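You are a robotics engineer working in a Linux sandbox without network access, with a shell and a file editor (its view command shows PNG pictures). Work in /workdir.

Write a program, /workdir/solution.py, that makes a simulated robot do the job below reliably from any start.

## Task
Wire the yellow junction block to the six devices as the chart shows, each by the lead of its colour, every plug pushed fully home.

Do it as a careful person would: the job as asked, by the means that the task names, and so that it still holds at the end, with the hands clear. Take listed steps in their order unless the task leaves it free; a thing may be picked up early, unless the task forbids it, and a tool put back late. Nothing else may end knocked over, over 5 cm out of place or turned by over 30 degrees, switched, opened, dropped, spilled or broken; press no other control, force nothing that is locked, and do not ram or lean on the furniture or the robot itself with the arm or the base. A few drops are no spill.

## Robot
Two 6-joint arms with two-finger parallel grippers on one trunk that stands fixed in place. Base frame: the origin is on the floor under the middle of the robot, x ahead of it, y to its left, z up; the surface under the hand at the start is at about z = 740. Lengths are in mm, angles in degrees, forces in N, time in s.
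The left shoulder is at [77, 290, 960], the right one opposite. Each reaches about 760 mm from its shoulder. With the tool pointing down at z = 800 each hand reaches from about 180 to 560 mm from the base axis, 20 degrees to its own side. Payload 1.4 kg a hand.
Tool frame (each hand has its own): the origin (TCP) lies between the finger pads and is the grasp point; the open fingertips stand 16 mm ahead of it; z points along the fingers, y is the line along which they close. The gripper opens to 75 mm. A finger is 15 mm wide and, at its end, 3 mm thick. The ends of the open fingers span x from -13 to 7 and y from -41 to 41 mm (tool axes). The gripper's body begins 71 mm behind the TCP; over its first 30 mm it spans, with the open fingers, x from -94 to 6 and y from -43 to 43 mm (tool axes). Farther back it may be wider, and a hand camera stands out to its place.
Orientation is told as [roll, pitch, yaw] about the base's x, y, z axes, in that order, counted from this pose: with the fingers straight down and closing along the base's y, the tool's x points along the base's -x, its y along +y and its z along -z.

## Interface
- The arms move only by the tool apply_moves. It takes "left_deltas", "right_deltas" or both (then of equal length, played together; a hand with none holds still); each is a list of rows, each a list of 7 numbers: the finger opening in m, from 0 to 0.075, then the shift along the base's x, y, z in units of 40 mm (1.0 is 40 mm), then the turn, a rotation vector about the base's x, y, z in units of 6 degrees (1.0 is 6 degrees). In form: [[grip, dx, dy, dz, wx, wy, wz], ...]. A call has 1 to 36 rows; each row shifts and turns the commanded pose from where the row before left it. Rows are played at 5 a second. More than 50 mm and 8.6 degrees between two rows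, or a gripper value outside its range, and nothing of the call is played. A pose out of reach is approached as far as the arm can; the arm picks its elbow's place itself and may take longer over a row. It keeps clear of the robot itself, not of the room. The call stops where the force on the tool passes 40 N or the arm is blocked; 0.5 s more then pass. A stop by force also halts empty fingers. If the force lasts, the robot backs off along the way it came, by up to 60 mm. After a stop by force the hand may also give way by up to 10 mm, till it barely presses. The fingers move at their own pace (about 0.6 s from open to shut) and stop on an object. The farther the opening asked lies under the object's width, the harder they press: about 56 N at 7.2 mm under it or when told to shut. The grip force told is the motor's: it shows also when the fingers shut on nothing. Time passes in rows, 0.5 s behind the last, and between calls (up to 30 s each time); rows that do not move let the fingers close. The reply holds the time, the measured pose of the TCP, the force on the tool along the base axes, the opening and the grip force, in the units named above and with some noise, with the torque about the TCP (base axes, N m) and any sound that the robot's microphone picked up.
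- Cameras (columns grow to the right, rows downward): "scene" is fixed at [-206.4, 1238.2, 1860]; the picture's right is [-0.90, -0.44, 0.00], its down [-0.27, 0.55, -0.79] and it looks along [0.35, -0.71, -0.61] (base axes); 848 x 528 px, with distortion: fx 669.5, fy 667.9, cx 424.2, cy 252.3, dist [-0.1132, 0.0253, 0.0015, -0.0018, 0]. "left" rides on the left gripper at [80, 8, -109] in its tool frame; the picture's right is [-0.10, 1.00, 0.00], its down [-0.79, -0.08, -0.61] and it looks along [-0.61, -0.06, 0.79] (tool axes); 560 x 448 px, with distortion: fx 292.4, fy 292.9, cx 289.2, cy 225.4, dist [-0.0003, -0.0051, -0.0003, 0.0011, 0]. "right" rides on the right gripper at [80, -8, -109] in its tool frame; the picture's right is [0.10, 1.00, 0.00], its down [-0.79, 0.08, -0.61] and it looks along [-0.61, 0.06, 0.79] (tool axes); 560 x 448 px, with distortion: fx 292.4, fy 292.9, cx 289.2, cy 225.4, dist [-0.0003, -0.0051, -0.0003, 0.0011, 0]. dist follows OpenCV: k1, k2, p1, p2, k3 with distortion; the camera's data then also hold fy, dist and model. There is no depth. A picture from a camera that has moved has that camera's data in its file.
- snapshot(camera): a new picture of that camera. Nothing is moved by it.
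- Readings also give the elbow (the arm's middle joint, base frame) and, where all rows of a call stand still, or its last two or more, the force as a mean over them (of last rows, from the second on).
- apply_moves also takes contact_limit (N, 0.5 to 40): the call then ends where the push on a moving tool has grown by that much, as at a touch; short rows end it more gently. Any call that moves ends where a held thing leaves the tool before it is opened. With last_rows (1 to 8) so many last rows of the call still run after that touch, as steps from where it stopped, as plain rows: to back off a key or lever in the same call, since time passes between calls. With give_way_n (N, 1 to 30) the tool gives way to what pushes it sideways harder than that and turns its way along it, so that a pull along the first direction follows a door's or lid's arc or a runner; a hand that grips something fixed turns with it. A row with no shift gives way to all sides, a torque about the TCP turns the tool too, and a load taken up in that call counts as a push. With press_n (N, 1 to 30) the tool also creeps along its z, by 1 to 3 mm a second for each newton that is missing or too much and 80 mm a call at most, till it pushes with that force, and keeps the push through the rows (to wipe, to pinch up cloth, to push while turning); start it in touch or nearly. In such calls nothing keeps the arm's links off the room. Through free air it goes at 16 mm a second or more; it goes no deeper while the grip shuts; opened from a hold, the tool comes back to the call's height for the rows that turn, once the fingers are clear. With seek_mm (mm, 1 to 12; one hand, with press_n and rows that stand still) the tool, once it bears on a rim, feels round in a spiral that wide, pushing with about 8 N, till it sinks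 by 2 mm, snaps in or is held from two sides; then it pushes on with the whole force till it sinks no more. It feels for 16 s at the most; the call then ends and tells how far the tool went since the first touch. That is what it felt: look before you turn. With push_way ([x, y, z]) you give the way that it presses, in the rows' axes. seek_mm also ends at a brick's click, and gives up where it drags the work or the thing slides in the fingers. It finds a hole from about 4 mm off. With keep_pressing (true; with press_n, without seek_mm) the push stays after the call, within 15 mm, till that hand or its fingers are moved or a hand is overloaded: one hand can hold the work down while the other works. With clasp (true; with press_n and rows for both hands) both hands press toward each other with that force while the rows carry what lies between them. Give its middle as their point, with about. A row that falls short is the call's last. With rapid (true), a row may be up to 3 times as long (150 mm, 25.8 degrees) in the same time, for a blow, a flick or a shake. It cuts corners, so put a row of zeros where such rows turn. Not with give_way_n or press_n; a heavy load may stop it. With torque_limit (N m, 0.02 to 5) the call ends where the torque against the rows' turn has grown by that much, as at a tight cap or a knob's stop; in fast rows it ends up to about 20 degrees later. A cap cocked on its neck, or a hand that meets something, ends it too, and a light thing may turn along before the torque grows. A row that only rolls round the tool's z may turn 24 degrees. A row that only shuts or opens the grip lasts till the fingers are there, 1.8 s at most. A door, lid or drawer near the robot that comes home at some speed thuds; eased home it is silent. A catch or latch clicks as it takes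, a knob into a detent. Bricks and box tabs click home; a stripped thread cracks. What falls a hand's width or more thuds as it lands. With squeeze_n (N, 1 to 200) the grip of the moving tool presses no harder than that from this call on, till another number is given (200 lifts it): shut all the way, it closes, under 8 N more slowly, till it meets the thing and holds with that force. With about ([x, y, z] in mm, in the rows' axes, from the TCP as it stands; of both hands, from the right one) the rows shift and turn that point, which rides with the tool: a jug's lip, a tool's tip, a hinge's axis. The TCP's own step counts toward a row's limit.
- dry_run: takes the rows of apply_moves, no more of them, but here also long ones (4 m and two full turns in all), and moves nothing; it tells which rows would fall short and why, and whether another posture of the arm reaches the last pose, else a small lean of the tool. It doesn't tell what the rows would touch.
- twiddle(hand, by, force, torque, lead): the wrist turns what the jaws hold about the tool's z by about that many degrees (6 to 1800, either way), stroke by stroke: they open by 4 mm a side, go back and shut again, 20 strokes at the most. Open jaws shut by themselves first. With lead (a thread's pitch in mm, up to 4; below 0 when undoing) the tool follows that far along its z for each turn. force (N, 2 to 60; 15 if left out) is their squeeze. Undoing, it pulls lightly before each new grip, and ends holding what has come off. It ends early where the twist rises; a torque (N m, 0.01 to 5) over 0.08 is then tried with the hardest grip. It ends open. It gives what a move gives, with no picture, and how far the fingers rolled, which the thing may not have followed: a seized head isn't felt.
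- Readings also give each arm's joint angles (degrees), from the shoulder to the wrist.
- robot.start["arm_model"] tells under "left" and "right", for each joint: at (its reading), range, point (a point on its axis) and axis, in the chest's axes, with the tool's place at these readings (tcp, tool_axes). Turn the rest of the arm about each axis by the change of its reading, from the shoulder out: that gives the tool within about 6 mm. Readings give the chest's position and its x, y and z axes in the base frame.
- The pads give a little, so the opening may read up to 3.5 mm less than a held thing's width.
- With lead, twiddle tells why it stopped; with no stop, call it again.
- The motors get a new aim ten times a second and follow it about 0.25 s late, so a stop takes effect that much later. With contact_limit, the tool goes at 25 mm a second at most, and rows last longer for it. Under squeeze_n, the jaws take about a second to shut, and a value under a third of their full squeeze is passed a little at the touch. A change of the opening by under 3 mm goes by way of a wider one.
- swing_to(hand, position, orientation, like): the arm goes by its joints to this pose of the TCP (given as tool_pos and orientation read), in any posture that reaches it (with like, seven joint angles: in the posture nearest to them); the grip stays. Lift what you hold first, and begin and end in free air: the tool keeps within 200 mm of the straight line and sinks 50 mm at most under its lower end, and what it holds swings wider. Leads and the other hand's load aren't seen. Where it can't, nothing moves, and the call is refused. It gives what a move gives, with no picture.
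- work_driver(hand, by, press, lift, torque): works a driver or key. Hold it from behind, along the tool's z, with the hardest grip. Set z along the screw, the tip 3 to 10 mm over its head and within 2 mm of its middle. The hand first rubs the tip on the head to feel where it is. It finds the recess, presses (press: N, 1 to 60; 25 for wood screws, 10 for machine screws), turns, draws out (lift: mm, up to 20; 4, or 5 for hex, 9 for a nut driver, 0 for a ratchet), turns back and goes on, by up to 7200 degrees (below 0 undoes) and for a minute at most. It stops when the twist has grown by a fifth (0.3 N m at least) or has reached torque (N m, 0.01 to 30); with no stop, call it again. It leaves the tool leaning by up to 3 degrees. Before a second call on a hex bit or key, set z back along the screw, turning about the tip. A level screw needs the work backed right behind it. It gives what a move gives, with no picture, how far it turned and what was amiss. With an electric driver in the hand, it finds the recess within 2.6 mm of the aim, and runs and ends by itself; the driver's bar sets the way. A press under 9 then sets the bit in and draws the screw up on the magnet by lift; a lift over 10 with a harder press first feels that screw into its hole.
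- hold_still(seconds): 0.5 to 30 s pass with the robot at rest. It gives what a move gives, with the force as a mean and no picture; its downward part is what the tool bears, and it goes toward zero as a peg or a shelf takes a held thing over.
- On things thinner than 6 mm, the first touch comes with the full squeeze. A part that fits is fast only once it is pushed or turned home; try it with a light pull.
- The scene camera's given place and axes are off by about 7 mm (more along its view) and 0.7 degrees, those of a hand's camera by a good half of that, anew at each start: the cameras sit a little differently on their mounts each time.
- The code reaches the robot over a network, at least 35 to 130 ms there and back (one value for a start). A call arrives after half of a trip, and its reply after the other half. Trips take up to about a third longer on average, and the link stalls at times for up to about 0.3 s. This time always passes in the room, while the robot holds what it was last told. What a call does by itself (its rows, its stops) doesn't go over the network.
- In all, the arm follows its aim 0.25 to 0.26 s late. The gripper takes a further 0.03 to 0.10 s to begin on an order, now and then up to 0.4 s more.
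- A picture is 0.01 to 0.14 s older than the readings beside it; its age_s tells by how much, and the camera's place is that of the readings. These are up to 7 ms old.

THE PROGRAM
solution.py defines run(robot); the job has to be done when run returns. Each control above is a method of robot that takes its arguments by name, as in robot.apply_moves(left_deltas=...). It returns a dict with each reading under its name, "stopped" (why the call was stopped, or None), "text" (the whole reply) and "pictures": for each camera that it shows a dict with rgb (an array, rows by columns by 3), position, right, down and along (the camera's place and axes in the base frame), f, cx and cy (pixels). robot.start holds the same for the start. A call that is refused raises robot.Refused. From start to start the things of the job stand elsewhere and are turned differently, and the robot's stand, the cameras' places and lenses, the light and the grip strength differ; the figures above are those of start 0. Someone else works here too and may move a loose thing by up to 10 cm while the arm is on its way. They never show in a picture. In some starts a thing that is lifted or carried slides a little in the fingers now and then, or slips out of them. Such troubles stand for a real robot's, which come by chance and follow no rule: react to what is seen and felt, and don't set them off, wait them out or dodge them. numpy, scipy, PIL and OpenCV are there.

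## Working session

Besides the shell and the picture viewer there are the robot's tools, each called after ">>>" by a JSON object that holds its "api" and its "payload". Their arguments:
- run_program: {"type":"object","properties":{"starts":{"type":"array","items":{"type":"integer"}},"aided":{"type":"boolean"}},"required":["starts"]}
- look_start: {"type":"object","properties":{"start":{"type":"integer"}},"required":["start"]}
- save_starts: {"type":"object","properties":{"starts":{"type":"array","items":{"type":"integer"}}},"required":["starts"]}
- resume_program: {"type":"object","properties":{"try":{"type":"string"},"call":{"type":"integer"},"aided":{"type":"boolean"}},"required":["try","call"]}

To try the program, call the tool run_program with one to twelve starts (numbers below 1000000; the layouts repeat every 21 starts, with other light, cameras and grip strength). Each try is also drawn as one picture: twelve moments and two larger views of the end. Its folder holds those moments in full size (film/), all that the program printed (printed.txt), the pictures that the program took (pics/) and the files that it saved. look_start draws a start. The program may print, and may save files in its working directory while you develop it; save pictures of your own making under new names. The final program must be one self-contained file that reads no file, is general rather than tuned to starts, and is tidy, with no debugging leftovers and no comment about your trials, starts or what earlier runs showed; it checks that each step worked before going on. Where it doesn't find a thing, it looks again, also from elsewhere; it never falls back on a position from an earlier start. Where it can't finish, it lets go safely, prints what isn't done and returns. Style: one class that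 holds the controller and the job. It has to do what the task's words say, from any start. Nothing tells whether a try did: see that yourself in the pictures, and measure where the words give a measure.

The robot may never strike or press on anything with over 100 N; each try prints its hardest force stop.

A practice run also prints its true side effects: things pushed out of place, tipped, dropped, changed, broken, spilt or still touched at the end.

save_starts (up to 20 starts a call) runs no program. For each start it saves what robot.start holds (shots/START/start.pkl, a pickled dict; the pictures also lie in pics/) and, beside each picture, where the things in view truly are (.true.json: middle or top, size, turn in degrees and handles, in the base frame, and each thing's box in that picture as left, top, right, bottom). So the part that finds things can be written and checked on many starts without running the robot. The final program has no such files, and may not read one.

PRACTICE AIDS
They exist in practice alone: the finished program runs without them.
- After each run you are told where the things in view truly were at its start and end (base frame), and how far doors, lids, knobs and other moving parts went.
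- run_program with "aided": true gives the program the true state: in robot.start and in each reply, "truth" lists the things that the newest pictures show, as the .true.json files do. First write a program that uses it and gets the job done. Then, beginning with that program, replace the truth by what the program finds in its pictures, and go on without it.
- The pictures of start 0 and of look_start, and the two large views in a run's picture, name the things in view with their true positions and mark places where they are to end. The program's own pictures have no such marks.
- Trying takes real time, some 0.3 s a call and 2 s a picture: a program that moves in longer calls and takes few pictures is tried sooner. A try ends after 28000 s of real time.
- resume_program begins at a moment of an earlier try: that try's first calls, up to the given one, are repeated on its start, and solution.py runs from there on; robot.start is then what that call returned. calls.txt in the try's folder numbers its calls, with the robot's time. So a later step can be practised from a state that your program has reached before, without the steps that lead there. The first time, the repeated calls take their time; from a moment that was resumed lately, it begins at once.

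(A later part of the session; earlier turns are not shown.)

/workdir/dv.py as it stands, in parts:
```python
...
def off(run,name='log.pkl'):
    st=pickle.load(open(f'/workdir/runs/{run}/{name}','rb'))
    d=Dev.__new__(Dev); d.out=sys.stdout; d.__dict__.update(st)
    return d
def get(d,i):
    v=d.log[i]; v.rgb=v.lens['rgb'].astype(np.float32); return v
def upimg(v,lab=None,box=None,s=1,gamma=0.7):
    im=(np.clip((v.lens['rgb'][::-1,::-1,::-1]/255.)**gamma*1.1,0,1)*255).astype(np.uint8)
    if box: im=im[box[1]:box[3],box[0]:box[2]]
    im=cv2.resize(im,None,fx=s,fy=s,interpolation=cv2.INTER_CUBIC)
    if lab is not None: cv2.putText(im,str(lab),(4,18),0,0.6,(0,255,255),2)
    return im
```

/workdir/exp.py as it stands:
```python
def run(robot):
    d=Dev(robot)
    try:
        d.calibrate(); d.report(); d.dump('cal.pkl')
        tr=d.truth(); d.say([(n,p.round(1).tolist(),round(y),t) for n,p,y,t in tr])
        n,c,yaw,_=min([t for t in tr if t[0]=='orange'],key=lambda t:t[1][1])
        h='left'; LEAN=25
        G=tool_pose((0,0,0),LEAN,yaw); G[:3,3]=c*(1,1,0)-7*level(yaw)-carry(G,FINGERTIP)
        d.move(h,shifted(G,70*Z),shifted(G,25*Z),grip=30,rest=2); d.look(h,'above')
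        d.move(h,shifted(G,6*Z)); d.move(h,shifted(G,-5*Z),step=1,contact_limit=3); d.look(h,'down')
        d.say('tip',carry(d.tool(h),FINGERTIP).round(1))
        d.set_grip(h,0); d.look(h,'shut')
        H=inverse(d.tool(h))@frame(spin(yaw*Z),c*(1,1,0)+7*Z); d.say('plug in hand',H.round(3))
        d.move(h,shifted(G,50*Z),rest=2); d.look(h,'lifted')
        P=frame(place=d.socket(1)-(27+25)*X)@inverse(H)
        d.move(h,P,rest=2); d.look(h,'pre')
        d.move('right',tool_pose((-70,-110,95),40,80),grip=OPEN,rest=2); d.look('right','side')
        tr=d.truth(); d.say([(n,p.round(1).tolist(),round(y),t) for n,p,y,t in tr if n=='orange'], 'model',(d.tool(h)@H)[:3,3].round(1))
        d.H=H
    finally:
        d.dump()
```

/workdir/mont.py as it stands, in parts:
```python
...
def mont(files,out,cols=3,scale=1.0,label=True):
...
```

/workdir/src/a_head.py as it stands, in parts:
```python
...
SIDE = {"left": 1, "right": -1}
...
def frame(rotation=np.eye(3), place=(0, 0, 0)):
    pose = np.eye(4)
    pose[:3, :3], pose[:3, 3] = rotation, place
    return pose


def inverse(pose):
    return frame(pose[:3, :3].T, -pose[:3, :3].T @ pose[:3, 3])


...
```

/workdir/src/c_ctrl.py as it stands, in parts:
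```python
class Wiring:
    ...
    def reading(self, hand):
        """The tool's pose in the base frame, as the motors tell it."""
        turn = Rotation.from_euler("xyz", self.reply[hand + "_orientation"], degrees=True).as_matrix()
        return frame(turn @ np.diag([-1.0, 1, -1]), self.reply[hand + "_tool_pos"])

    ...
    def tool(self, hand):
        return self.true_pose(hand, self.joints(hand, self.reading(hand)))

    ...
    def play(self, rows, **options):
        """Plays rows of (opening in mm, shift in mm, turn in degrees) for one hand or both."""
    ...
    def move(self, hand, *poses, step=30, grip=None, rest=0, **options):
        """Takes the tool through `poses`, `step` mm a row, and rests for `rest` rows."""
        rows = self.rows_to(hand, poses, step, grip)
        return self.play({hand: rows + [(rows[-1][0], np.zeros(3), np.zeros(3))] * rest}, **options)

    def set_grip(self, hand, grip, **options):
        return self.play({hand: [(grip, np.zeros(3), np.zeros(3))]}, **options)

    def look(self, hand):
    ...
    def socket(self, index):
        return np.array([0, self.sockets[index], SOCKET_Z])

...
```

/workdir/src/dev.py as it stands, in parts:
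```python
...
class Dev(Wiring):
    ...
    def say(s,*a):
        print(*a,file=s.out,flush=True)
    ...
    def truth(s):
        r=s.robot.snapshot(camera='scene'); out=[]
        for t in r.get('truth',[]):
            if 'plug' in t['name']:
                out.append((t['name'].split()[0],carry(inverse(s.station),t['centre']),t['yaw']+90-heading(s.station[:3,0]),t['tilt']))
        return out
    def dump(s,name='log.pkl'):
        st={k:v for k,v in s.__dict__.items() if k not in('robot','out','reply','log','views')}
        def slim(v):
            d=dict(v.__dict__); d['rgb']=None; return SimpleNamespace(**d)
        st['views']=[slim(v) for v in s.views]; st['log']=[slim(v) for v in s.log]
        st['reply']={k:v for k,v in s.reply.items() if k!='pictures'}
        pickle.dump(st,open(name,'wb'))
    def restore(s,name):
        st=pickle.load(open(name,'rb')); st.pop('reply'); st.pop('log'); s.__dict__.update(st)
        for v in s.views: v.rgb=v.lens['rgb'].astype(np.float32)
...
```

```bash
cd /workdir && ls && cat build.sh && cat src/a_head.py
```

```text
__pycache__
build.sh
devbase.py
dv.py
exp.py
geo.py
kinfit.py
lib.py
mont.py
pics
runs
sfm.py
sfmuse.py
shots
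solution.py
src
start0
t1.py
t2.py
t3.py
t4.py
t5.py
tmp
vis.py
cd /workdir; cat src/a_*.py $(ls src/b_*.py 2>/dev/null) src/c_*.py $(ls src/d_*.py 2>/dev/null) src/dev.py > lib.py; cat lib.py exp.py > solution.py; python3 -m py_compile solution.py
"""Wires the junction block to the six devices as the chart shows.

Places are in mm in the station frame: its origin is on the bench under the middle
of the block's front face, x points into the sockets, y to the left and z up.
Poses are 4 x 4 matrices.
"""
from itertools import combinations, permutations
from types import SimpleNamespace

import cv2
import numpy as np
from scipy.optimize import least_squares, linear_sum_assignment
from scipy.spatial.transform import Rotation

SIDE = {"left": 1, "right": -1}
JOINTS = [0, 1, 3, 4, 5, 6]        # the readings that stand for real joints
USUAL_POSTURE = np.array([20.0, 25, 105, 30, 95, 20])
BENCH_Z = 740.0                    # in the base frame, refined by the cameras
SOCKET_Z = 38.0
SOCKET_PITCH = 38.0
OPEN = 75.0
FINGERTIP = np.array([6.5, 0.0, 16.0])   # rear corner of the fingertips, tool frame
X, Y, Z = np.eye(3)


class Trouble(Exception):
    """A step did not work."""


# ---------------------------------------------------------------- geometry

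def unit(v):
    return v / np.linalg.norm(v)


def spin(vector):
    """Rotation matrix of a rotation vector in degrees."""
    return cv2.Rodrigues(np.radians(np.asarray(vector, float)))[0]


def turn_of(matrix):
    """Rotation vector, in degrees, of a rotation matrix."""
    return Rotation.from_matrix(matrix).as_rotvec(degrees=True)


def frame(rotation=np.eye(3), place=(0, 0, 0)):
    pose = np.eye(4)
    pose[:3, :3], pose[:3, 3] = rotation, place
    return pose


def inverse(pose):
    return frame(pose[:3, :3].T, -pose[:3, :3].T @ pose[:3, 3])


def carry(pose, points):
    return np.asarray(points, float) @ pose[:3, :3].T + pose[:3, 3]


def shifted(pose, by):
    return frame(pose[:3, :3], pose[:3, 3] + by)


def tool_pose(place, lean=0.0, yaw=0.0, roll=0.0):
    """Fingers down, leant forward by `lean` and then turned by `yaw` degrees."""
    return frame(spin(yaw * Z) @ spin(-lean * Y) @ spin(roll * X) @ np.diag([-1.0, 1, -1]), place)


def gap(pose, goal):
    """Shift and turn that take `pose` to `goal`."""
    return goal[:3, 3] - pose[:3, 3], turn_of(goal[:3, :3] @ pose[:3, :3].T)


def heading(direction):
    return np.degrees(np.arctan2(direction[1], direction[0]))


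def level(yaw):
    return np.array([np.cos(np.radians(yaw)), np.sin(np.radians(yaw)), 0.0])


def forward(model, angles):
    """Tool pose, joint axes and points on them for six joint angles."""
    rotation, place, axes, points = np.eye(3), np.zeros(3), [], []
    for axis, point, angle in zip(model.axes, model.points, angles - model.angles):
        axes.append(rotation @ axis)
        points.append(rotation @ point + place)
        rotation = rotation @ spin(axis * angle)
        place = points[-1] - rotation @ point
    return frame(rotation, place) @ model.tool, np.array(axes), np.array(points)


def backward(model, goal, angles):
    """Joint angles near `angles` that put the tool at `goal`, or None."""
    for _ in range(25):
        pose, axes, points = forward(model, angles)
        shift, turn = gap(pose, goal)
        if np.abs(shift).max() < 0.01 and np.abs(turn).max() < 0.002:
            return angles
        jacobian = np.vstack([np.radians(np.cross(axes, pose[:3, 3] - points)).T, 4 * axes.T])
        step = np.linalg.solve(jacobian.T @ jacobian + 1e-3 * np.eye(6), jacobian.T @ np.r_[shift, 4 * turn])
        angles = angles + step * min(1.0, 25 / np.abs(step).max())
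    return None


def hand_weight(model, angles):
    """Torque of the hand's own weight about each joint, in N m; the joints yield to it."""
    pose, axes, points = forward(model, angles)
    middle = (2 * points[5] + pose[:3, 3]) / 3
    return np.einsum("ij,ij->i", axes, np.cross(middle - points, -Z)) * 0.01


# ---------------------------------------------------------------- pictures

def project(lens, camera, points):
    """Pixels at which a camera at pose `camera` sees `points`."""
    seen = (np.asarray(points, float) - camera[:3, 3]) @ camera[:3, :3]
    depth = np.maximum(seen[..., 2], 1.0)
    x, y = np.clip(seen[..., 0] / depth, -2, 2), np.clip(seen[..., 1] / depth, -2, 2)
    k1, k2, p1, p2 = lens["dist"][:4]
    r2 = x * x + y * y
    bulge = 1 + k1 * r2 + k2 * r2 * r2
    return np.stack([lens["f"] * (x * bulge + 2 * p1 * x * y + p2 * (r2 + 2 * x * x)) + lens["cx"],
                     lens["fy"] * (y * bulge + p1 * (r2 + 2 * y * y) + 2 * p2 * x * y) + lens["cy"]], -1)


def rays(lens, camera, pixels):
    matrix = np.array([[lens["f"], 0, lens["cx"]], [0, lens["fy"], lens["cy"]], [0, 0, 1]])
    flat = cv2.undistortPoints(np.asarray(pixels, float).reshape(-1, 1, 2), matrix, np.asarray(lens["dist"], float))
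    return np.c_[flat.reshape(-1, 2), np.ones(len(flat))] @ camera[:3, :3].T


def on_plane(lens, camera, pixels, normal, offset):
    """Where the rays through `pixels` meet the plane normal . p = offset."""
    ray = rays(lens, camera, pixels)
    return camera[:3, 3] + ray * ((offset - camera[:3, 3] @ normal) / (ray @ normal))[:, None]


def sample(image, pixels):
    """Values of `image` at an array of pixels (rows by columns by 2); NaN outside."""
    pixels = pixels.astype(np.float32)
    return cv2.remap(image.astype(np.float32, copy=False), pixels[..., 0], pixels[..., 1], cv2.INTER_LINEAR,
                     borderMode=cv2.BORDER_CONSTANT, borderValue=(np.nan,) * 3)


def grid(origin, across, down, columns, rows):
    """Points of a plane: `across` and `down` are the steps from one to the next."""
    return origin + np.arange(rows)[:, None, None] * down + np.arange(columns)[None, :, None] * across


def peaks(score, radius, least):
    """Rows and columns of the local maxima of `score`, best first."""
    top = cv2.dilate(score, np.ones((2 * radius + 1,) * 2, np.uint8))
    found = np.argwhere((score >= top) & (score > least))
    return found[np.argsort(-score[tuple(found.T)])]


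def find_rings(patch, scale):
    """Centres (column, row) of the sockets in a head-on picture with `scale` pixels per mm.

    All edges of a socket are circles about one centre, and its middle is dark.
    """
    smooth = cv2.GaussianBlur(np.sqrt(patch), (0, 0), 0.35 * scale)
    gx, gy = (np.nan_to_num(cv2.Sobel(smooth, -1, *order)) for order in ((1, 0), (0, 1)))
    xx, yy, xy = (gx * gx).sum(2), (gy * gy).sum(2), (gx * gy).sum(2)
    damp = 1 / np.sqrt(xx + yy + 1e-3)
    reach = int(10.5 * scale)
    v, u = np.mgrid[-reach:reach + 1, -reach:reach + 1].astype(np.float32)
    radius, angle = np.hypot(u, v) / scale, np.arctan2(v, u)
    band = ((radius > 1.5) & (radius < 10)) / np.maximum(radius, 3)
    radial = (cv2.filter2D((xx - yy) * damp, -1, band * np.cos(2 * angle))
              + cv2.filter2D(2 * xy * damp, -1, band * np.sin(2 * angle)))
    score = radial / (cv2.filter2D((xx + yy) * damp, -1, band) + 0.25 * band.sum())
    rim = (np.abs(radius - 3.2) < 0.8).astype(np.float32)
    for part in (np.maximum(np.cos(angle - way), 0) * rim for way in np.arange(4) * np.pi / 2):
        outward = cv2.filter2D(gx.sum(2), -1, part * np.cos(angle)) + cv2.filter2D(gy.sum(2), -1, part * np.sin(angle))
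        score[outward < 0.4 * part.sum()] = 0
    centres = []
    for row, column in peaks(score, reach, 0.5):
        if min(row, column, score.shape[0] - 1 - row, score.shape[1] - 1 - column) < reach:
            continue
        window = np.s_[row - reach:row + reach + 1, column - reach:column + reach + 1]
        a, b, c, centre = xx[window], yy[window], xy[window], np.zeros(2)
        for _ in range(4):
            du, dv = u - centre[0], v - centre[1]
            askew = (b * du * du - 2 * c * du * dv + a * dv * dv) / (a + b + 1e-6)
            weight = (np.hypot(du, dv) < 10 * scale) / (1 + askew / (0.8 * scale) ** 2) ** 2
            normal = np.array([[(weight * b).sum(), -(weight * c).sum()], [-(weight * c).sum(), (weight * a).sum()]])
            centre = np.linalg.solve(normal, [(weight * (b * u - c * v)).sum(), (weight * (a * v - c * u)).sum()])
        shell = (np.hypot(u - centre[0], v - centre[1]) / scale / 0.75).astype(int)
        inside = shell < 12
        values, shell = np.nan_to_num(smooth[window])[inside], shell[inside]
        means = np.stack([np.bincount(shell, channel) for channel in values.T], 1) / np.bincount(shell).clip(1)[:, None]
        if (values - means[shell]).var(0).sum() < min(0.55 * values.var(0).sum(), values.var(0).sum() - 0.15):
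            centres.append(centre + (column, row))
    return np.reshape(centres, (-1, 2))


def find_block_row(points):
    """Indices of the six evenly spaced points (y, z) that are the block's sockets, left to right."""
    best, least = None, 4.0
    for first, last in permutations(range(len(points)), 2):
        span = points[first] - points[last]
        if not (3.5 * SOCKET_PITCH < span[0] < 7 * SOCKET_PITCH and abs(span[1]) < 0.25 * span[0]):
            continue
        distance = np.linalg.norm(points - (points[first] - np.linspace(0, 1, 6)[:, None] * span)[:, None], axis=2)
        if distance.min(1).max() < least:
            best, least = distance.argmin(1), distance.min(1).max()
    return best


def find_fingertip(grey, near):
    """Pixel of the dark fingertip that points up the picture within 25 pixels of `near`."""
    zoom, half = 4, 30
    corner = np.round(near) - half
    patch = sample(grey, grid(corner, np.array([1, 0]) / zoom, np.array([0, 1]) / zoom, 2 * half * zoom, 80 * zoom))
    edge = (np.percentile(patch[-20 * zoom:], 20) + np.median(patch[:10 * zoom])) / 2
    dark = cv2.morphologyEx((patch < edge).astype(np.uint8), cv2.MORPH_OPEN, np.ones((5, 5), np.uint8))
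    labels = cv2.connectedComponents(dark)[1]
    if not labels[-1].any():
        return None
    finger = labels == np.bincount(labels[-1][labels[-1] > 0]).argmax()
    top = finger.any(1).argmax()
    span = np.flatnonzero(finger[min(top + 2 * zoom, len(finger) - 1)])
    if top == 0 or len(span) > 12 * zoom:
        return None
    return corner + np.array([span.mean(), top]) / zoom
```

```bash
cd /workdir && cat src/c_ctrl.py src/dev.py exp.py dv.py mont.py
```

```text
class Wiring:
    """The controller of the two arms, and the job."""

    def __init__(self, robot):
        self.robot = robot
        self.reply = robot.start
        chest = frame(Rotation.from_matrix(np.transpose(self.reply["chest axes"])).as_matrix(),
                      self.reply["chest position"])
        self.arms = {}
        for hand, told in self.reply["arm_model"].items():
            axes = np.array([unit(np.array(told["axis"][j])) for j in JOINTS]) @ chest[:3, :3].T
            tool = frame(Rotation.from_matrix(np.transpose(told["tool_axes"])).as_matrix(), told["tcp"])
            model = SimpleNamespace(axes=axes, points=carry(chest, told["point"])[JOINTS], tool=chest @ tool,
                                    angles=np.array(told["at"])[JOINTS], limits=np.array(told["range"])[JOINTS])
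            self.arms[hand] = SimpleNamespace(model=model, aim=self.reading(hand), grip=OPEN, mount=None,
                                              offsets=np.zeros(12), mount_error=np.zeros(6), fingertips=None)
        self.sag = np.array([0, 0.25, 0, 0.4, 0.4, 0])     # degrees per N m
        self.station = frame(place=(0, 0, BENCH_Z))      # in the base frame
        self.sockets = []                                # y of each; the first six are the block's
        self.views = []                                  # pictures that the calibration rests on

    # ------------------------------------------------------------ where the hands are

    def reading(self, hand):
        """The tool's pose in the base frame, as the motors tell it."""
        turn = Rotation.from_euler("xyz", self.reply[hand + "_orientation"], degrees=True).as_matrix()
        return frame(turn @ np.diag([-1.0, 1, -1]), self.reply[hand + "_tool_pos"])

    def joints(self, hand, pose):
        """Joint readings, finer than told, for a pose that was just read."""
        told = np.array(self.reply[hand + "_joint angles"])[JOINTS]
        angles = backward(self.arms[hand].model, pose, told)
        return told if angles is None else angles

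    def joint_error(self, hand, angles, weight=None):
        """How far the joints truly stand from their readings."""
        arm = self.arms[hand]
        weight = hand_weight(arm.model, angles) if weight is None else weight
        return arm.offsets[:6] + arm.offsets[6:] * (angles - USUAL_POSTURE) / 50 + self.sag * weight

    def true_pose(self, hand, angles, weight=None):
        angles = angles + self.joint_error(hand, angles, weight)
        return inverse(self.station) @ forward(self.arms[hand].model, angles)[0]

    def tool(self, hand):
        return self.true_pose(hand, self.joints(hand, self.reading(hand)))

    def mount(self, hand):
        """The camera's pose in the tool frame."""
        arm = self.arms[hand]
        return arm.mount @ frame(spin(arm.mount_error[3:]), arm.mount_error[:3])

    def camera(self, view):
        return self.true_pose(view.hand, view.angles, view.weight) @ self.mount(view.hand)

    def posture(self, hand, pose, margin=1.0):
        """Joint readings at which the tool truly is at `pose`, or None if the arm can't get there."""
        arm = self.arms[hand]
        goal = self.station @ pose
        bearing = -SIDE[hand] * heading(goal[:3, 3] - arm.model.points[0])
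        twist = bearing + SIDE[hand] * heading(np.cross(goal[:3, 1], Z))
        angles = backward(arm.model, goal, np.r_[bearing, USUAL_POSTURE[1:5], twist])
        if angles is None:
            return None
        angles = angles - self.joint_error(hand, angles - self.joint_error(hand, angles))
        inside = (angles > arm.model.limits[:, 0] + margin) & (angles < arm.model.limits[:, 1] - margin)
        return angles if inside.all() else None

    # ------------------------------------------------------------ moving

    def play(self, rows, **options):
        """Plays rows of (opening in mm, shift in mm, turn in degrees) for one hand or both."""
        length = max(map(len, rows.values()))
        deltas = {}
        for hand, own in rows.items():
            own = own + [(own[-1][0], np.zeros(3), np.zeros(3))] * (length - len(own))
            deltas[hand] = [[grip / 1000, *map(float, shift / 40), *map(float, turn / 6)] for grip, shift, turn in own]
        for first in range(0, length, 36):
            self.reply = self.robot.apply_moves(
                **{hand + "_deltas": own[first:first + 36] for hand, own in deltas.items()}, **options)
            cut_short = self.reply["stopped"] or ("out of reach" if "out of reach" in self.reply["text"] else None)
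            if cut_short:
                break
        for hand, own in rows.items():
            arm = self.arms[hand]
            arm.grip = own[-1][0]
            for _, shift, turn in own:
                arm.aim = frame(spin(turn) @ arm.aim[:3, :3], arm.aim[:3, 3] + shift)
            if cut_short or "press_n" in options:
                arm.aim = self.reading(hand)
        return cut_short

    def rows_to(self, hand, poses, step, grip=None):
        arm = self.arms[hand]
        rows, last, grip = [], arm.aim, arm.grip if grip is None else grip
        for pose in poses:
            angles = self.posture(hand, pose)
            if angles is None:
                raise Trouble(f"the {hand} hand cannot reach {pose[:3, 3].round()}")
            goal = forward(arm.model, angles)[0]
            shift, turn = gap(last, goal)
            count = int(max(np.linalg.norm(shift) / step, np.linalg.norm(turn) / 6)) + 1
            rows += [(grip, shift / count, turn / count)] * count
            last = goal
        return rows

    def move(self, hand, *poses, step=30, grip=None, rest=0, **options):
        """Takes the tool through `poses`, `step` mm a row, and rests for `rest` rows."""
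        rows = self.rows_to(hand, poses, step, grip)
        return self.play({hand: rows + [(rows[-1][0], np.zeros(3), np.zeros(3))] * rest}, **options)

    def set_grip(self, hand, grip, **options):
        return self.play({hand: [(grip, np.zeros(3), np.zeros(3))]}, **options)

    def look(self, hand):
        picture = self.robot.snapshot(camera=hand)["pictures"][hand]
        axes = np.stack([picture["right"], picture["down"], picture["along"]], 1)
        given = frame(Rotation.from_matrix(axes).as_matrix(), picture["position"])
        arm = self.arms[hand]
        if arm.mount is None:
            arm.mount = inverse(self.reading(hand)) @ given
        angles = self.joints(hand, given @ inverse(arm.mount))
        return SimpleNamespace(hand=hand, lens=picture, rgb=picture["rgb"].astype(np.float32), angles=angles,
                               weight=hand_weight(arm.model, angles), opening=self.reply[hand + "_width"], sockets={})

    # ------------------------------------------------------------ calibration

    def rings_in(self, view, left=520, right=-520, margin=25):
        """Places (y, z) on the front plane at which a picture shows sockets, and their pixels."""
        camera, scale = self.camera(view), 2
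        corner = np.array([0, left, SOCKET_Z + margin])
        points = grid(corner, -Y / scale, -Z / scale, int((left - right) * scale), 2 * margin * scale)
        found = corner - find_rings(sample(view.rgb, project(view.lens, camera, points)), scale) @ [Y, Z] / scale
        return found[:, 1:], project(view.lens, camera, found)

    def socket(self, index):
        return np.array([0, self.sockets[index], SOCKET_Z])

    def fit(self):
        """Fits the station's place, the arms' joint offsets and the cameras' mounts to the views."""
        def pack():
            return np.concatenate([self.station[:3, 3], [heading(self.station[:3, 0])], self.sag]
                                  + [np.r_[arm.offsets, arm.mount_error] for arm in self.arms.values()]
                                  + [self.sockets[6:]])

        def unpack(values):
            self.station, self.sag = frame(spin(values[3] * Z), values[:3]), values[4:10]
            for arm, own in zip(self.arms.values(), values[10:46].reshape(2, 18)):
                arm.offsets, arm.mount_error = own[:12], own[12:]
            self.sockets[6:] = values[46:]

        def misfit(values):
            unpack(values)
            off = [project(view.lens, self.camera(view), [self.socket(k) for k in view.sockets])
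                   - list(view.sockets.values()) for view in self.views]
            for hand, arm in self.arms.items():
                if arm.fingertips is not None:
                    lens, points, pixels = arm.fingertips
                    off.append(3 * (project(lens, self.mount(hand), points) - pixels))
            off = np.concatenate(off).ravel() / 0.6
            return np.r_[off / (1 + (off / 4) ** 2) ** 0.25, (values - usual) / spread]

        start = pack()
        usual = np.r_[start[:2], BENCH_Z, 0, 0, 0.25, 0, 0.4, 0.4, 0, np.zeros(36), start[46:]]
        spread = np.r_[200, 200, 0.3, 10, 0.01, 0.05, 0.05, 0.15, 0.2, 0.01,
                       np.tile([2] * 6 + [0.4] * 6 + [4] * 3 + [0.4] * 3, 2), np.full(len(start) - 46, 50)]
        unpack(least_squares(misfit, start, method="lm", x_scale=np.minimum(spread, 2), ftol=1e-4).x)

    def find_block(self, view):
        """Finds the block's six sockets in a picture, however far off the arm's readings are."""
        hsv = cv2.cvtColor(view.rgb / 255, cv2.COLOR_RGB2HSV)
        yellow = (np.abs(hsv[..., 0] - 50) < 14) & (hsv[..., 1] > 0.5)
        yellow = cv2.morphologyEx(yellow.astype(np.uint8), cv2.MORPH_OPEN, np.ones((7, 7), np.uint8))
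        count, _, stats, centres = cv2.connectedComponentsWithStats(yellow)
        if count < 2:
            return False
        if not self.views:
            middle = on_plane(view.lens, self.camera(view), centres[1 + stats[1:, 4].argmax()], Z, 45)[0]
            self.station = shifted(self.station, (middle - 15 * X) * (1, 1, 0))
            self.sockets = list(SOCKET_PITCH * (2.5 - np.arange(6)))
        places, pixels = self.rings_in(view, 200, -200, 80)
        row = find_block_row(places)
        if row is None:
            return False
        view.sockets = dict(enumerate(pixels[row]))
        self.views.append(view)
        self.fit()
        return True

    def add_view(self, view, discover):
        """Adds the sockets that a picture shows to the calibration; unknown ones are devices'."""
        for reach in (12, 4):
            places, pixels = self.rings_in(view)
            view.sockets = {}
            for (y, z), pixel in zip(places, pixels):
                off = np.hypot(np.array(self.sockets) - y, z - SOCKET_Z)
                if off.min() < reach:
                    view.sockets[int(off.argmin())] = pixel
                elif discover and reach == 4 and abs(z - SOCKET_Z) < 3 and off.min() > 45:
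                    view.sockets[len(self.sockets)] = pixel
                    self.sockets.append(y)
            self.views = [other for other in self.views if other is not view]
            if len(view.sockets) < 2:
                return
            self.views.append(view)
            self.fit()

    def find_fingertips(self, hand):
        """The open fingertips in the hand's own pictures tell where its camera sits."""
        views = [view for view in self.views if view.hand == hand and view.opening > OPEN - 1]
        grey = np.percentile([view.rgb.mean(2) for view in views], 60, axis=0)
        points = FINGERTIP + np.outer([-1, 1], (OPEN / 2 + 1.5) * Y)
        pixels = [find_fingertip(grey, near) for near in project(views[0].lens, self.arms[hand].mount, points)]
        if any(pixel is None for pixel in pixels):
            raise Trouble(f"the {hand} fingertips were not found")
        self.arms[hand].fingertips = views[0].lens, points, np.array(pixels)
        self.fit()

    def park(self, hand):
        self.move(hand, inverse(self.station) @ tool_pose((290, SIDE[hand] * 370, 985)), grip=OPEN)

    def calibrate(self):
        for hand in SIDE:
            self.park(hand)
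        for hand, side in SIDE.items():
            for x, y, z, lean, yaw in ((360, 60, 960, 45, 0), (330, 0, 1000, 35, 0), (350, 150, 1000, 35, 0)):
                self.move(hand, inverse(self.station) @ tool_pose((x, side * y, z), lean, side * yaw), rest=2)
                view = self.look(hand)
                if self.find_block(view):
                    break
            else:
                raise Trouble("the junction block was not found")
            self.add_view(view, True)
            for x, y, z, lean, yaw in ((-130, -30, 130, 45, -15), (-170, 30, 85, 30, 25), (-80, 130, 85, 42, 0),
                                       (-200, 170, 85, 30, -25), (-90, 290, 90, 42, 0), (-190, 340, 110, 32, -10),
                                       (-170, 220, 200, 30, 0)):
                self.move(hand, tool_pose((x, side * y, z), lean, side * yaw), rest=2)
                self.add_view(self.look(hand), True)
            self.find_fingertips(hand)
            self.park(hand)


import pickle, time
class Dev(Wiring):
    def __init__(s, robot):
        s.log=[]; s.out=open('dev.txt','w')
        super().__init__(robot)
    def say(s,*a):
        print(*a,file=s.out,flush=True)
    def play(s, rows, **o):
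        r=super().play(rows,**o); R=s.reply
        for h in rows:
            T=s.tool(h); e=gap(s.reading(h),s.arms[h].aim)
            s.say('  t',R['time'],h[0],'n',len(rows[h]),o,'tcp',T[:3,3].round(1),'lag',e[0].round(1),'F',R[h+'_contact_force'],R.get(h+'_mean force',''),'w',R[h+'_width'],R[h+'_grip_force'],(R['stopped'] or '')[:110], *[l for l in R['text'].split('\n') if not l.startswith(('left_','right_','chest','time','left joints','right joints','stopped'))])
        return r
    def look(s,h,tag=''):
        v=super().look(h); v.tag=tag; v.time=s.reply['time']
        v.truth=None
        s.log.append(v); s.say('LOOK',len(s.log)-1,h,tag)
        return v
    def truth(s):
        r=s.robot.snapshot(camera='scene'); out=[]
        for t in r.get('truth',[]):
            if 'plug' in t['name']:
                out.append((t['name'].split()[0],carry(inverse(s.station),t['centre']),t['yaw']+90-heading(s.station[:3,0]),t['tilt']))
        return out
    def dump(s,name='log.pkl'):
        st={k:v for k,v in s.__dict__.items() if k not in('robot','out','reply','log','views')}
        def slim(v):
            d=dict(v.__dict__); d['rgb']=None; return SimpleNamespace(**d)
        st['views']=[slim(v) for v in s.views]; st['log']=[slim(v) for v in s.log]
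        st['reply']={k:v for k,v in s.reply.items() if k!='pictures'}
        pickle.dump(st,open(name,'wb'))
    def restore(s,name):
        st=pickle.load(open(name,'rb')); st.pop('reply'); st.pop('log'); s.__dict__.update(st)
        for v in s.views: v.rgb=v.lens['rgb'].astype(np.float32)
    def report(s):
        s.say('station',s.station[:3,3].round(1),round(heading(s.station[:3,0]),2),'sag',s.sag.round(2),'sockets',np.round(s.sockets,1))
        for h,a in s.arms.items(): s.say(h,a.offsets.round(2),a.mount_error.round(2),None if a.fingertips is None else a.fingertips[2].round(1).tolist())
        s.say('views',[(len(v.sockets),round(float(np.abs(project(v.lens,s.camera(v),[s.socket(k) for k in v.sockets])-list(v.sockets.values())).max()),1)) for v in s.views])
np.set_printoptions(suppress=True,linewidth=200)
def run(robot):
    d=Dev(robot)
    try:
        d.calibrate(); d.report(); d.dump('cal.pkl')
        tr=d.truth(); d.say([(n,p.round(1).tolist(),round(y),t) for n,p,y,t in tr])
        n,c,yaw,_=min([t for t in tr if t[0]=='orange'],key=lambda t:t[1][1])
        h='left'; LEAN=25
        G=tool_pose((0,0,0),LEAN,yaw); G[:3,3]=c*(1,1,0)-7*level(yaw)-carry(G,FINGERTIP)
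        d.move(h,shifted(G,70*Z),shifted(G,25*Z),grip=30,rest=2); d.look(h,'above')
        d.move(h,shifted(G,6*Z)); d.move(h,shifted(G,-5*Z),step=1,contact_limit=3); d.look(h,'down')
        d.say('tip',carry(d.tool(h),FINGERTIP).round(1))
        d.set_grip(h,0); d.look(h,'shut')
        H=inverse(d.tool(h))@frame(spin(yaw*Z),c*(1,1,0)+7*Z); d.say('plug in hand',H.round(3))
        d.move(h,shifted(G,50*Z),rest=2); d.look(h,'lifted')
        P=frame(place=d.socket(1)-(27+25)*X)@inverse(H)
        d.move(h,P,rest=2); d.look(h,'pre')
        d.move('right',tool_pose((-70,-110,95),40,80),grip=OPEN,rest=2); d.look('right','side')
        tr=d.truth(); d.say([(n,p.round(1).tolist(),round(y),t) for n,p,y,t in tr if n=='orange'], 'model',(d.tool(h)@H)[:3,3].round(1))
        d.H=H
    finally:
        d.dump()
import sys
exec(open('/workdir/lib.py').read())
from mont import mont
def off(run,name='log.pkl'):
    st=pickle.load(open(f'/workdir/runs/{run}/{name}','rb'))
    d=Dev.__new__(Dev); d.out=sys.stdout; d.__dict__.update(st)
    return d
def get(d,i):
    v=d.log[i]; v.rgb=v.lens['rgb'].astype(np.float32); return v
def upimg(v,lab=None,box=None,s=1,gamma=0.7):
    im=(np.clip((v.lens['rgb'][::-1,::-1,::-1]/255.)**gamma*1.1,0,1)*255).astype(np.uint8)
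    if box: im=im[box[1]:box[3],box[0]:box[2]]
    im=cv2.resize(im,None,fx=s,fy=s,interpolation=cv2.INTER_CUBIC)
    if lab is not None: cv2.putText(im,str(lab),(4,18),0,0.6,(0,255,255),2)
    return im
import sys, cv2, numpy as np
def mont(files,out,cols=3,scale=1.0,label=True):
    ims=[]
    for f in files:
        im=cv2.imread(f) if isinstance(f,str) else f
        if scale!=1: im=cv2.resize(im,None,fx=scale,fy=scale,interpolation=cv2.INTER_CUBIC if scale>1 else cv2.INTER_AREA)
        if label and isinstance(f,str): cv2.putText(im,f.split('/')[-1][:-4],(4,14),0,0.5,(0,255,255),1)
        ims.append(im)
    h=max(i.shape[0] for i in ims); w=max(i.shape[1] for i in ims)
    rows=(len(ims)+cols-1)//cols
    M=np.zeros((rows*h,cols*w,3),np.uint8)
    for k,i in enumerate(ims): M[k//cols*h:k//cols*h+i.shape[0],k%cols*w:k%cols*w+i.shape[1]]=i
    cv2.imwrite(out,M)
if __name__=='__main__':
    mont(sys.argv[4:],sys.argv[1],int(sys.argv[2]),float(sys.argv[3]))
```

```bash
cd /workdir && tail -25 runs/006_start9/dev.txt | cut -c1-420; tail -8 runs/006_start9/calls.txt | cut -c1-200; ls runs
```

```text
  t 60.4 r n 7 {} tcp [-244.7 -394.7  243.8] lag [ 0.6 -1.9  1.7] F [-2.8, 1.4, -1.2]  w 75.0 0.0 
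station [532.7  27.4 739.6] 0.2 sag [ 0.    0.25 -0.06  0.1   0.42  0.  ] sockets [  95.    57.    19.   -19.   -57.   -95.   267.3  190.8 -267.3 -190.7 -344.3  345. ]
left [-0.74 -1.36  0.21  0.13 -0.92  0.34  0.19  0.12 -0.14 -0.21 -0.23 -0.27] [ 1.36 -0.78  2.75 -0.33 -0.75 -0.23] [[212.5, 193.5], [372.8, 180.2]]
right [-0.3  -1.57  0.72 -0.99 -0.98  1.65 -0.02  0.06 -0.39 -0.32 -0.32 -0.42] [-1.78 -0.57  9.59  0.43  0.45  0.05] [[205.2, 182.5], [373.6, 197.0]]
views [(10, 1.4), (9, 1.1), (5, 0.4), (7, 0.9), (6, 1.7), (5, 0.8), (8, 0.6), (9, 1.3), (10, 0.9), (9, 0.9), (5, 1.0), (7, 0.5), (7, 1.0), (4, 1.2), (8, 0.4), (9, 0.7)]
[('grey', [-126.8, -27.9, 7.4], 8, 90), ('grey', [-114.1, -111.0, 7.4], 8, 90), ('orange', [-155.9, 257.2, 7.4], 16, 90), ('orange', [-131.1, 176.1, 7.4], 16, 90), ('green', [-73.8, -311.1, 7.4], -28, 90), ('green', [-96.1, -390.1, 7.4], -24, 90), ('purple', [-79.6, 334.9, 7.4], 17, 90), ('purple', [-54.9, 254.8, 7.4], 17, 90), ('black', [-132.7, 12.1, 7.4], -6, 90), ('black', [-144.0, -73.9, 7.4], 0, 90)]
  t 63.7 l n 13 {} tcp [-138.7  175.1   40.9] lag [-0.  -1.1  1.4] F [0.8, -0.2, 1.6] [-0.01, 0.2, 0.9] w 30.4 0.1 
LOOK 16 left above
  t 64.6 l n 1 {} tcp [-139.   174.8   21.6] lag [ 0.3 -0.9  1.6] F [0.0, 0.2, 1.7]  w 30.4 0.0 
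  t 66.2 l n 11 {'contact_limit': 3} tcp [-139.5  174.6   18.5] lag [0. 0. 0.] F [0.5, -1.3, 2.4]  w 30.2 0.1 stopped in row 5 (left hand): the force on the tool changed by as much as was asked; the commanded pose now li
LOOK 17 left down
tip [-138.7  174.9    1.2]
  t 67.3 l n 1 {} tcp [-138.3  175.5   18.9] lag [-1.2 -0.8 -0.4] F [0.6, 0.1, 0.2] [0.2, -0.57, 0.54] w 12.6 50.4 
LOOK 18 left shut
plug in hand [[-0.906 -0.003 -0.423 -1.323]
 [-0.004  1.     0.001 -1.385]
 [ 0.423  0.003 -0.906 13.744]
 [ 0.     0.     0.     1.   ]]
  t 68.8 l n 4 {} tcp [-138.4  174.6   66.4] lag [-0.4 -0.7  0.9] F [0.4, -0.4, -1.4] [0.02, -0.2, -1.36] w 12.6 51.2 
LOOK 19 left lifted
  t 70.9 l n 7 {} tcp [-56.7  59.1  50. ] lag [-2.3 -0.7 -0.1] F [2.1, -1.5, -1.5] [-1.88, 1.1, 0.14] w 12.6 50.5 
LOOK 20 left pre
  t 75.0 r n 17 {} tcp [ -69.8 -109.    92.1] lag [-0.2 -1.   2.9] F [-2.8, -0.6, 0.5] [-2.95, -0.93, 0.51] w 75.0 0.1 
LOOK 21 right side
[('orange', [-153.9, 255.1, 7.4], 30, 90), ('orange', [-49.6, 55.8, 39.4], 0, 92)] model [-49.7  57.7  37.9]
44 67.4 s snapshot
45 68.8 s apply_moves
46 68.9 s snapshot
47 70.9 s apply_moves
48 71.0 s snapshot
49 75.0 s apply_moves
50 75.1 s snapshot
51 75.2 s snapshot
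003_start0
004_start0
004_start5
004_start9
005_start0
005_start9
006_start9
```

View /workdir/start0/pics/000_scene.png

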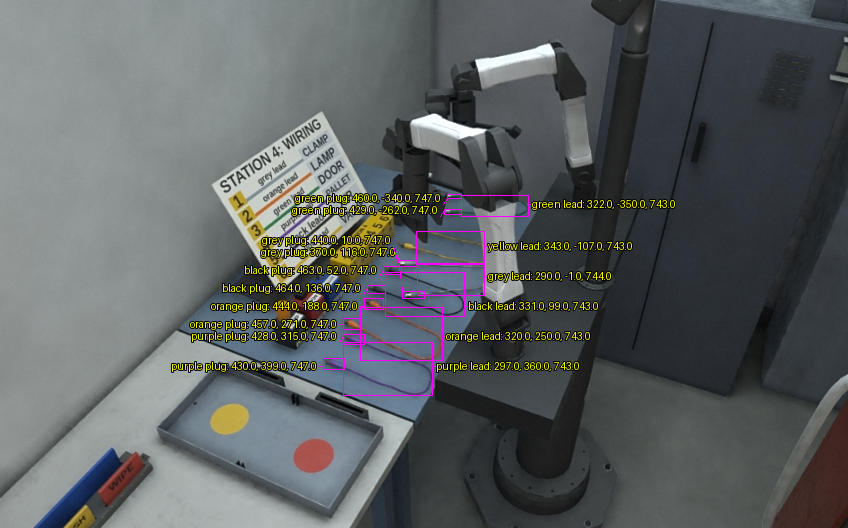

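```bash
cd /workdir && cat > exp.py <<'E'
def run(robot):
    d=Dev(robot)
    try:
        d.restore('/workdir/runs/006_start9/log.pkl')
        h='left'
        for a in SIDE: d.arms[a].aim=d.reading(a)
        H=d.H.copy(); H[1,3]=0
        def tell():
            tr=d.truth(); d.say([(n,p.round(1).tolist(),round(y),t) for n,p,y,t in tr if n=='orange' and p[2]>20], 'model',(d.tool(h)@H)[:3,3].round(1))
        tell()
        P=frame(place=d.socket(1)-(27+6)*X)@inverse(H)
        d.move(h,P,rest=2); tell()
        for k in range(2):
            e=P[:3,3]-d.tool(h)[:3,3]
            d.play({h:[(0,e,np.zeros(3))]+[(0,np.zeros(3),np.zeros(3))]*2}); tell()
        d.look(h,'near'); d.look('right','side')
        d.play({h:[(0,np.zeros(3),np.zeros(3))]*5},press_n=15,push_way=[1,0,0],seek_mm=4); d.say(d.reply['text']); tell()
        d.look(h,'in'); d.look('right','side')
        d.play({h:[(0,np.zeros(3),np.zeros(3))]*5},press_n=30,push_way=[1,0,0]); d.say(d.reply['text'][-300:]); tell()
        d.look(h,'in'); d.look('right','side')
        d.set_grip(h,30); tell()
        d.look(h,'in'); d.look('right','side')
    finally:
        d.dump()
E
sh build.sh
```

```text
(no output)
```

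>>> {"api": "resume_program", "payload": {"try": "006_start9", "call": 51, "aided": true}}

```text
start 9: the program ran to its end; ended at 101 s after 21 calls; force stops 0; side effects: none; picture: runs/007_start9/film.png
truly, at the start (base frame, mm): grey lead middle [282.0, -62.0, 744.0]; grey plug middle [406.0, -1.0, 747.0], turned -82.0 degrees; grey plug middle [419.0, -84.0, 747.0], turned -82.0 degrees; orange lead middle [262.0, 207.0, 744.0]; orange plug middle [376.0, 284.0, 747.0], turned -74.0 degrees; orange plug middle [401.0, 203.0, 747.0], turned -74.0 degrees; green lead middle [329.0, -267.0, 744.0]; green plug middle [460.0, -284.0, 747.0], turned -118.0 degrees; green plug middle [438.0, -363.0, 747.0], turned -114.0 degrees; purple lead middle [338.0, 283.0, 743.0]; purple plug middle [452.0, 362.0, 747.0], turned -73.0 degrees; purple plug middle [477.0, 282.0, 747.0], turned -73.0 degrees; black lead middle [263.0, 8.0, 743.0]; black plug middle [400.0, 39.0, 747.0], turned -96.0 degrees; black plug middle [389.0, -47.0, 747.0], turned -90.0 degrees; yellow lead middle [294.0, -164.0, 745.0]
truly, at the end (base frame, mm): grey lead middle [282.0, -62.0, 744.0]; grey plug middle [406.0, -1.0, 747.0], turned -82.0 degrees; grey plug middle [419.0, -84.0, 747.0], turned -82.0 degrees; orange lead middle [339.0, 124.0, 749.0]; orange plug middle [381.0, 280.0, 747.0], turned -47.0 degrees; orange plug middle [508.0, 82.0, 778.0], turned -90.0 degrees; green lead middle [329.0, -267.0, 744.0]; green plug middle [460.0, -284.0, 747.0], turned -118.0 degrees; green plug middle [438.0, -363.0, 747.0], turned -114.0 degrees; purple lead middle [338.0, 283.0, 743.0]; purple plug middle [452.0, 362.0, 747.0], turned -73.0 degrees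; purple plug middle [477.0, 282.0, 747.0], turned -73.0 degrees; black lead middle [263.0, 8.0, 743.0]; black plug middle [400.0, 39.0, 747.0], turned -96.0 degrees; black plug middle [389.0, -47.0, 747.0], turned -90.0 degrees; yellow lead middle [294.0, -164.0, 745.0]
```

```bash
cd /workdir && cat runs/007_start9/dev.txt | cut -c1-520; cat > t6.py <<'E'
from dv import *
d=off('007_start9')
mont([upimg(get(d,i),i,(130,120,430,340) if i%2==0 else (130,60,430,280),1.6) for i in range(len(d.log))],'tmp/a.png',4)
E
python3 t6.py
```

```text
[('orange', [-49.6, 55.8, 39.4], 0, 92)] model [-49.7  59.2  38. ]
  t 76.6 l n 3 {} tcp [-40.9  56.6  50.3] lag [ 0.9  0.3 -0.4] F [-1.6, -0.1, 0.8] [-1.27, 0.25, 0.25] w 12.4 50.6 
[('orange', [-33.6, 52.7, 40.4], 0, 91)] model [-33.8  56.6  38.5]
  t 77.9 l n 3 {} tcp [-39.9  57.1  50. ] lag [ 0.7  0.1 -0.6] F [-2.4, 1.3, -0.4] [-2.52, 1.09, 0.3] w 12.4 51.5 
[('orange', [-32.6, 52.7, 39.4], 0, 91)] model [-32.9  57.2  38.1]
  t 79.2 l n 3 {} tcp [-39.8  57.1  50. ] lag [ 0.5 -0.  -0.7] F [-1.8, -0.1, 0.7] [-1.96, 0.59, 0.29] w 12.4 50.6 
[('orange', [-32.6, 52.7, 39.4], 0, 91)] model [-32.8  57.2  38.1]
LOOK 0 left near
LOOK 1 right side
  t 97.7 l n 5 {'press_n': 15, 'push_way': [1, 0, 0], 'seek_mm': 4} tcp [-22.3  62.4  58.3] lag [0. 0. 0.] F [-7.6, -4.9, 7.2] [-12.28, -0.3, 3.41] w 12.4 50.7  the left tool went since the first touch: [6.0, 1.4, 7.6]
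time: 97.7
left_tool_pos: [509.6, 86.4, 798.3]
left_orientation: [0.9, -11.0, -3.1]
left_contact_force: [-7.6, -4.9, 7.2]
left_mean force: [-12.28, -0.3, 3.41]
left_torque: [-0.07, 0.08, -0.03]
left_width: 12.4
left_grip_force: 50.7
left_joint angles: [25.2, 60.2, 0.0, 54.5, 55.4, 94.9, 21.8]
left_elbow: [285.9, 193.8, 1090.9]
right_tool_pos: [463.8, -81.8, 829.1]
right_orientation: [-1.1, -38.7, 82.3]
right_contact_force: [0.2, -0.1, 0.7]
right_mean force: [-0.77, -0.12, 0.34]
right_torque: [-0.03, 0.02, -0.01]
right_width: 75.0
right_grip_force: 0.0
right_joint angles: [20.9, 34.8, 0.0, 97.8, 25.4, 57.4, -54.5]
right_elbow: [219.0, -239.0, 1177.0]
left joints allow a turn about the tool's z of: [140.0, -90.0]
the left tool went since the first touch: [6.0, 1.4, 7.6]
chest position: [-0.5, -0.1, 960.1]
chest axes: [[1.0, 0.0, 0.0004], [0.0, 1.0, 0.0001], [-0.0004, -0.0001, 1.0]]
[('orange', [-22.6, 55.7, 46.4], -3, 76)] model [-18.5  62.3  45. ]
LOOK 2 left in
LOOK 3 right side
  t 99.6 l n 5 {'press_n': 30, 'push_way': [1, 0, 0]} tcp [-19.   63.2  59.7] lag [0. 0. 0.] F [-24.0, -0.9, 9.7] [-24.4, 0.49, 7.86] w 12.6 51.6 
h: 75.0
right_grip_force: 0.1
right_joint angles: [20.9, 34.8, 0.0, 97.8, 25.4, 57.4, -54.5]
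right_elbow: [219.0, -239.0, 1177.0]
left joints allow a turn about the tool's z of: [140.0, -100.0]
chest position: [-0.6, -0.1, 960.0]
chest axes: [[1.0, 0.0, 0.0007], [0.0, 1.0, 0.0], [-0.0007, 0.0, 1.0]]
[('orange', [-22.6, 55.7, 48.4], -2, 70)] model [-16.6  63.2  46.1]
LOOK 4 left in
LOOK 5 right side
  t 101.0 l n 1 {} tcp [-18.6  56.4  60.1] lag [-0.4  6.9 -0.4] F [-17.6, -8.7, 12.4] [-17.36, -7.69, 11.19] w 28.8 0.1 
[('orange', [-24.6, 54.7, 38.4], 0, 95)] model [-16.1  56.   46.5]
LOOK 6 left in
LOOK 7 right side
```

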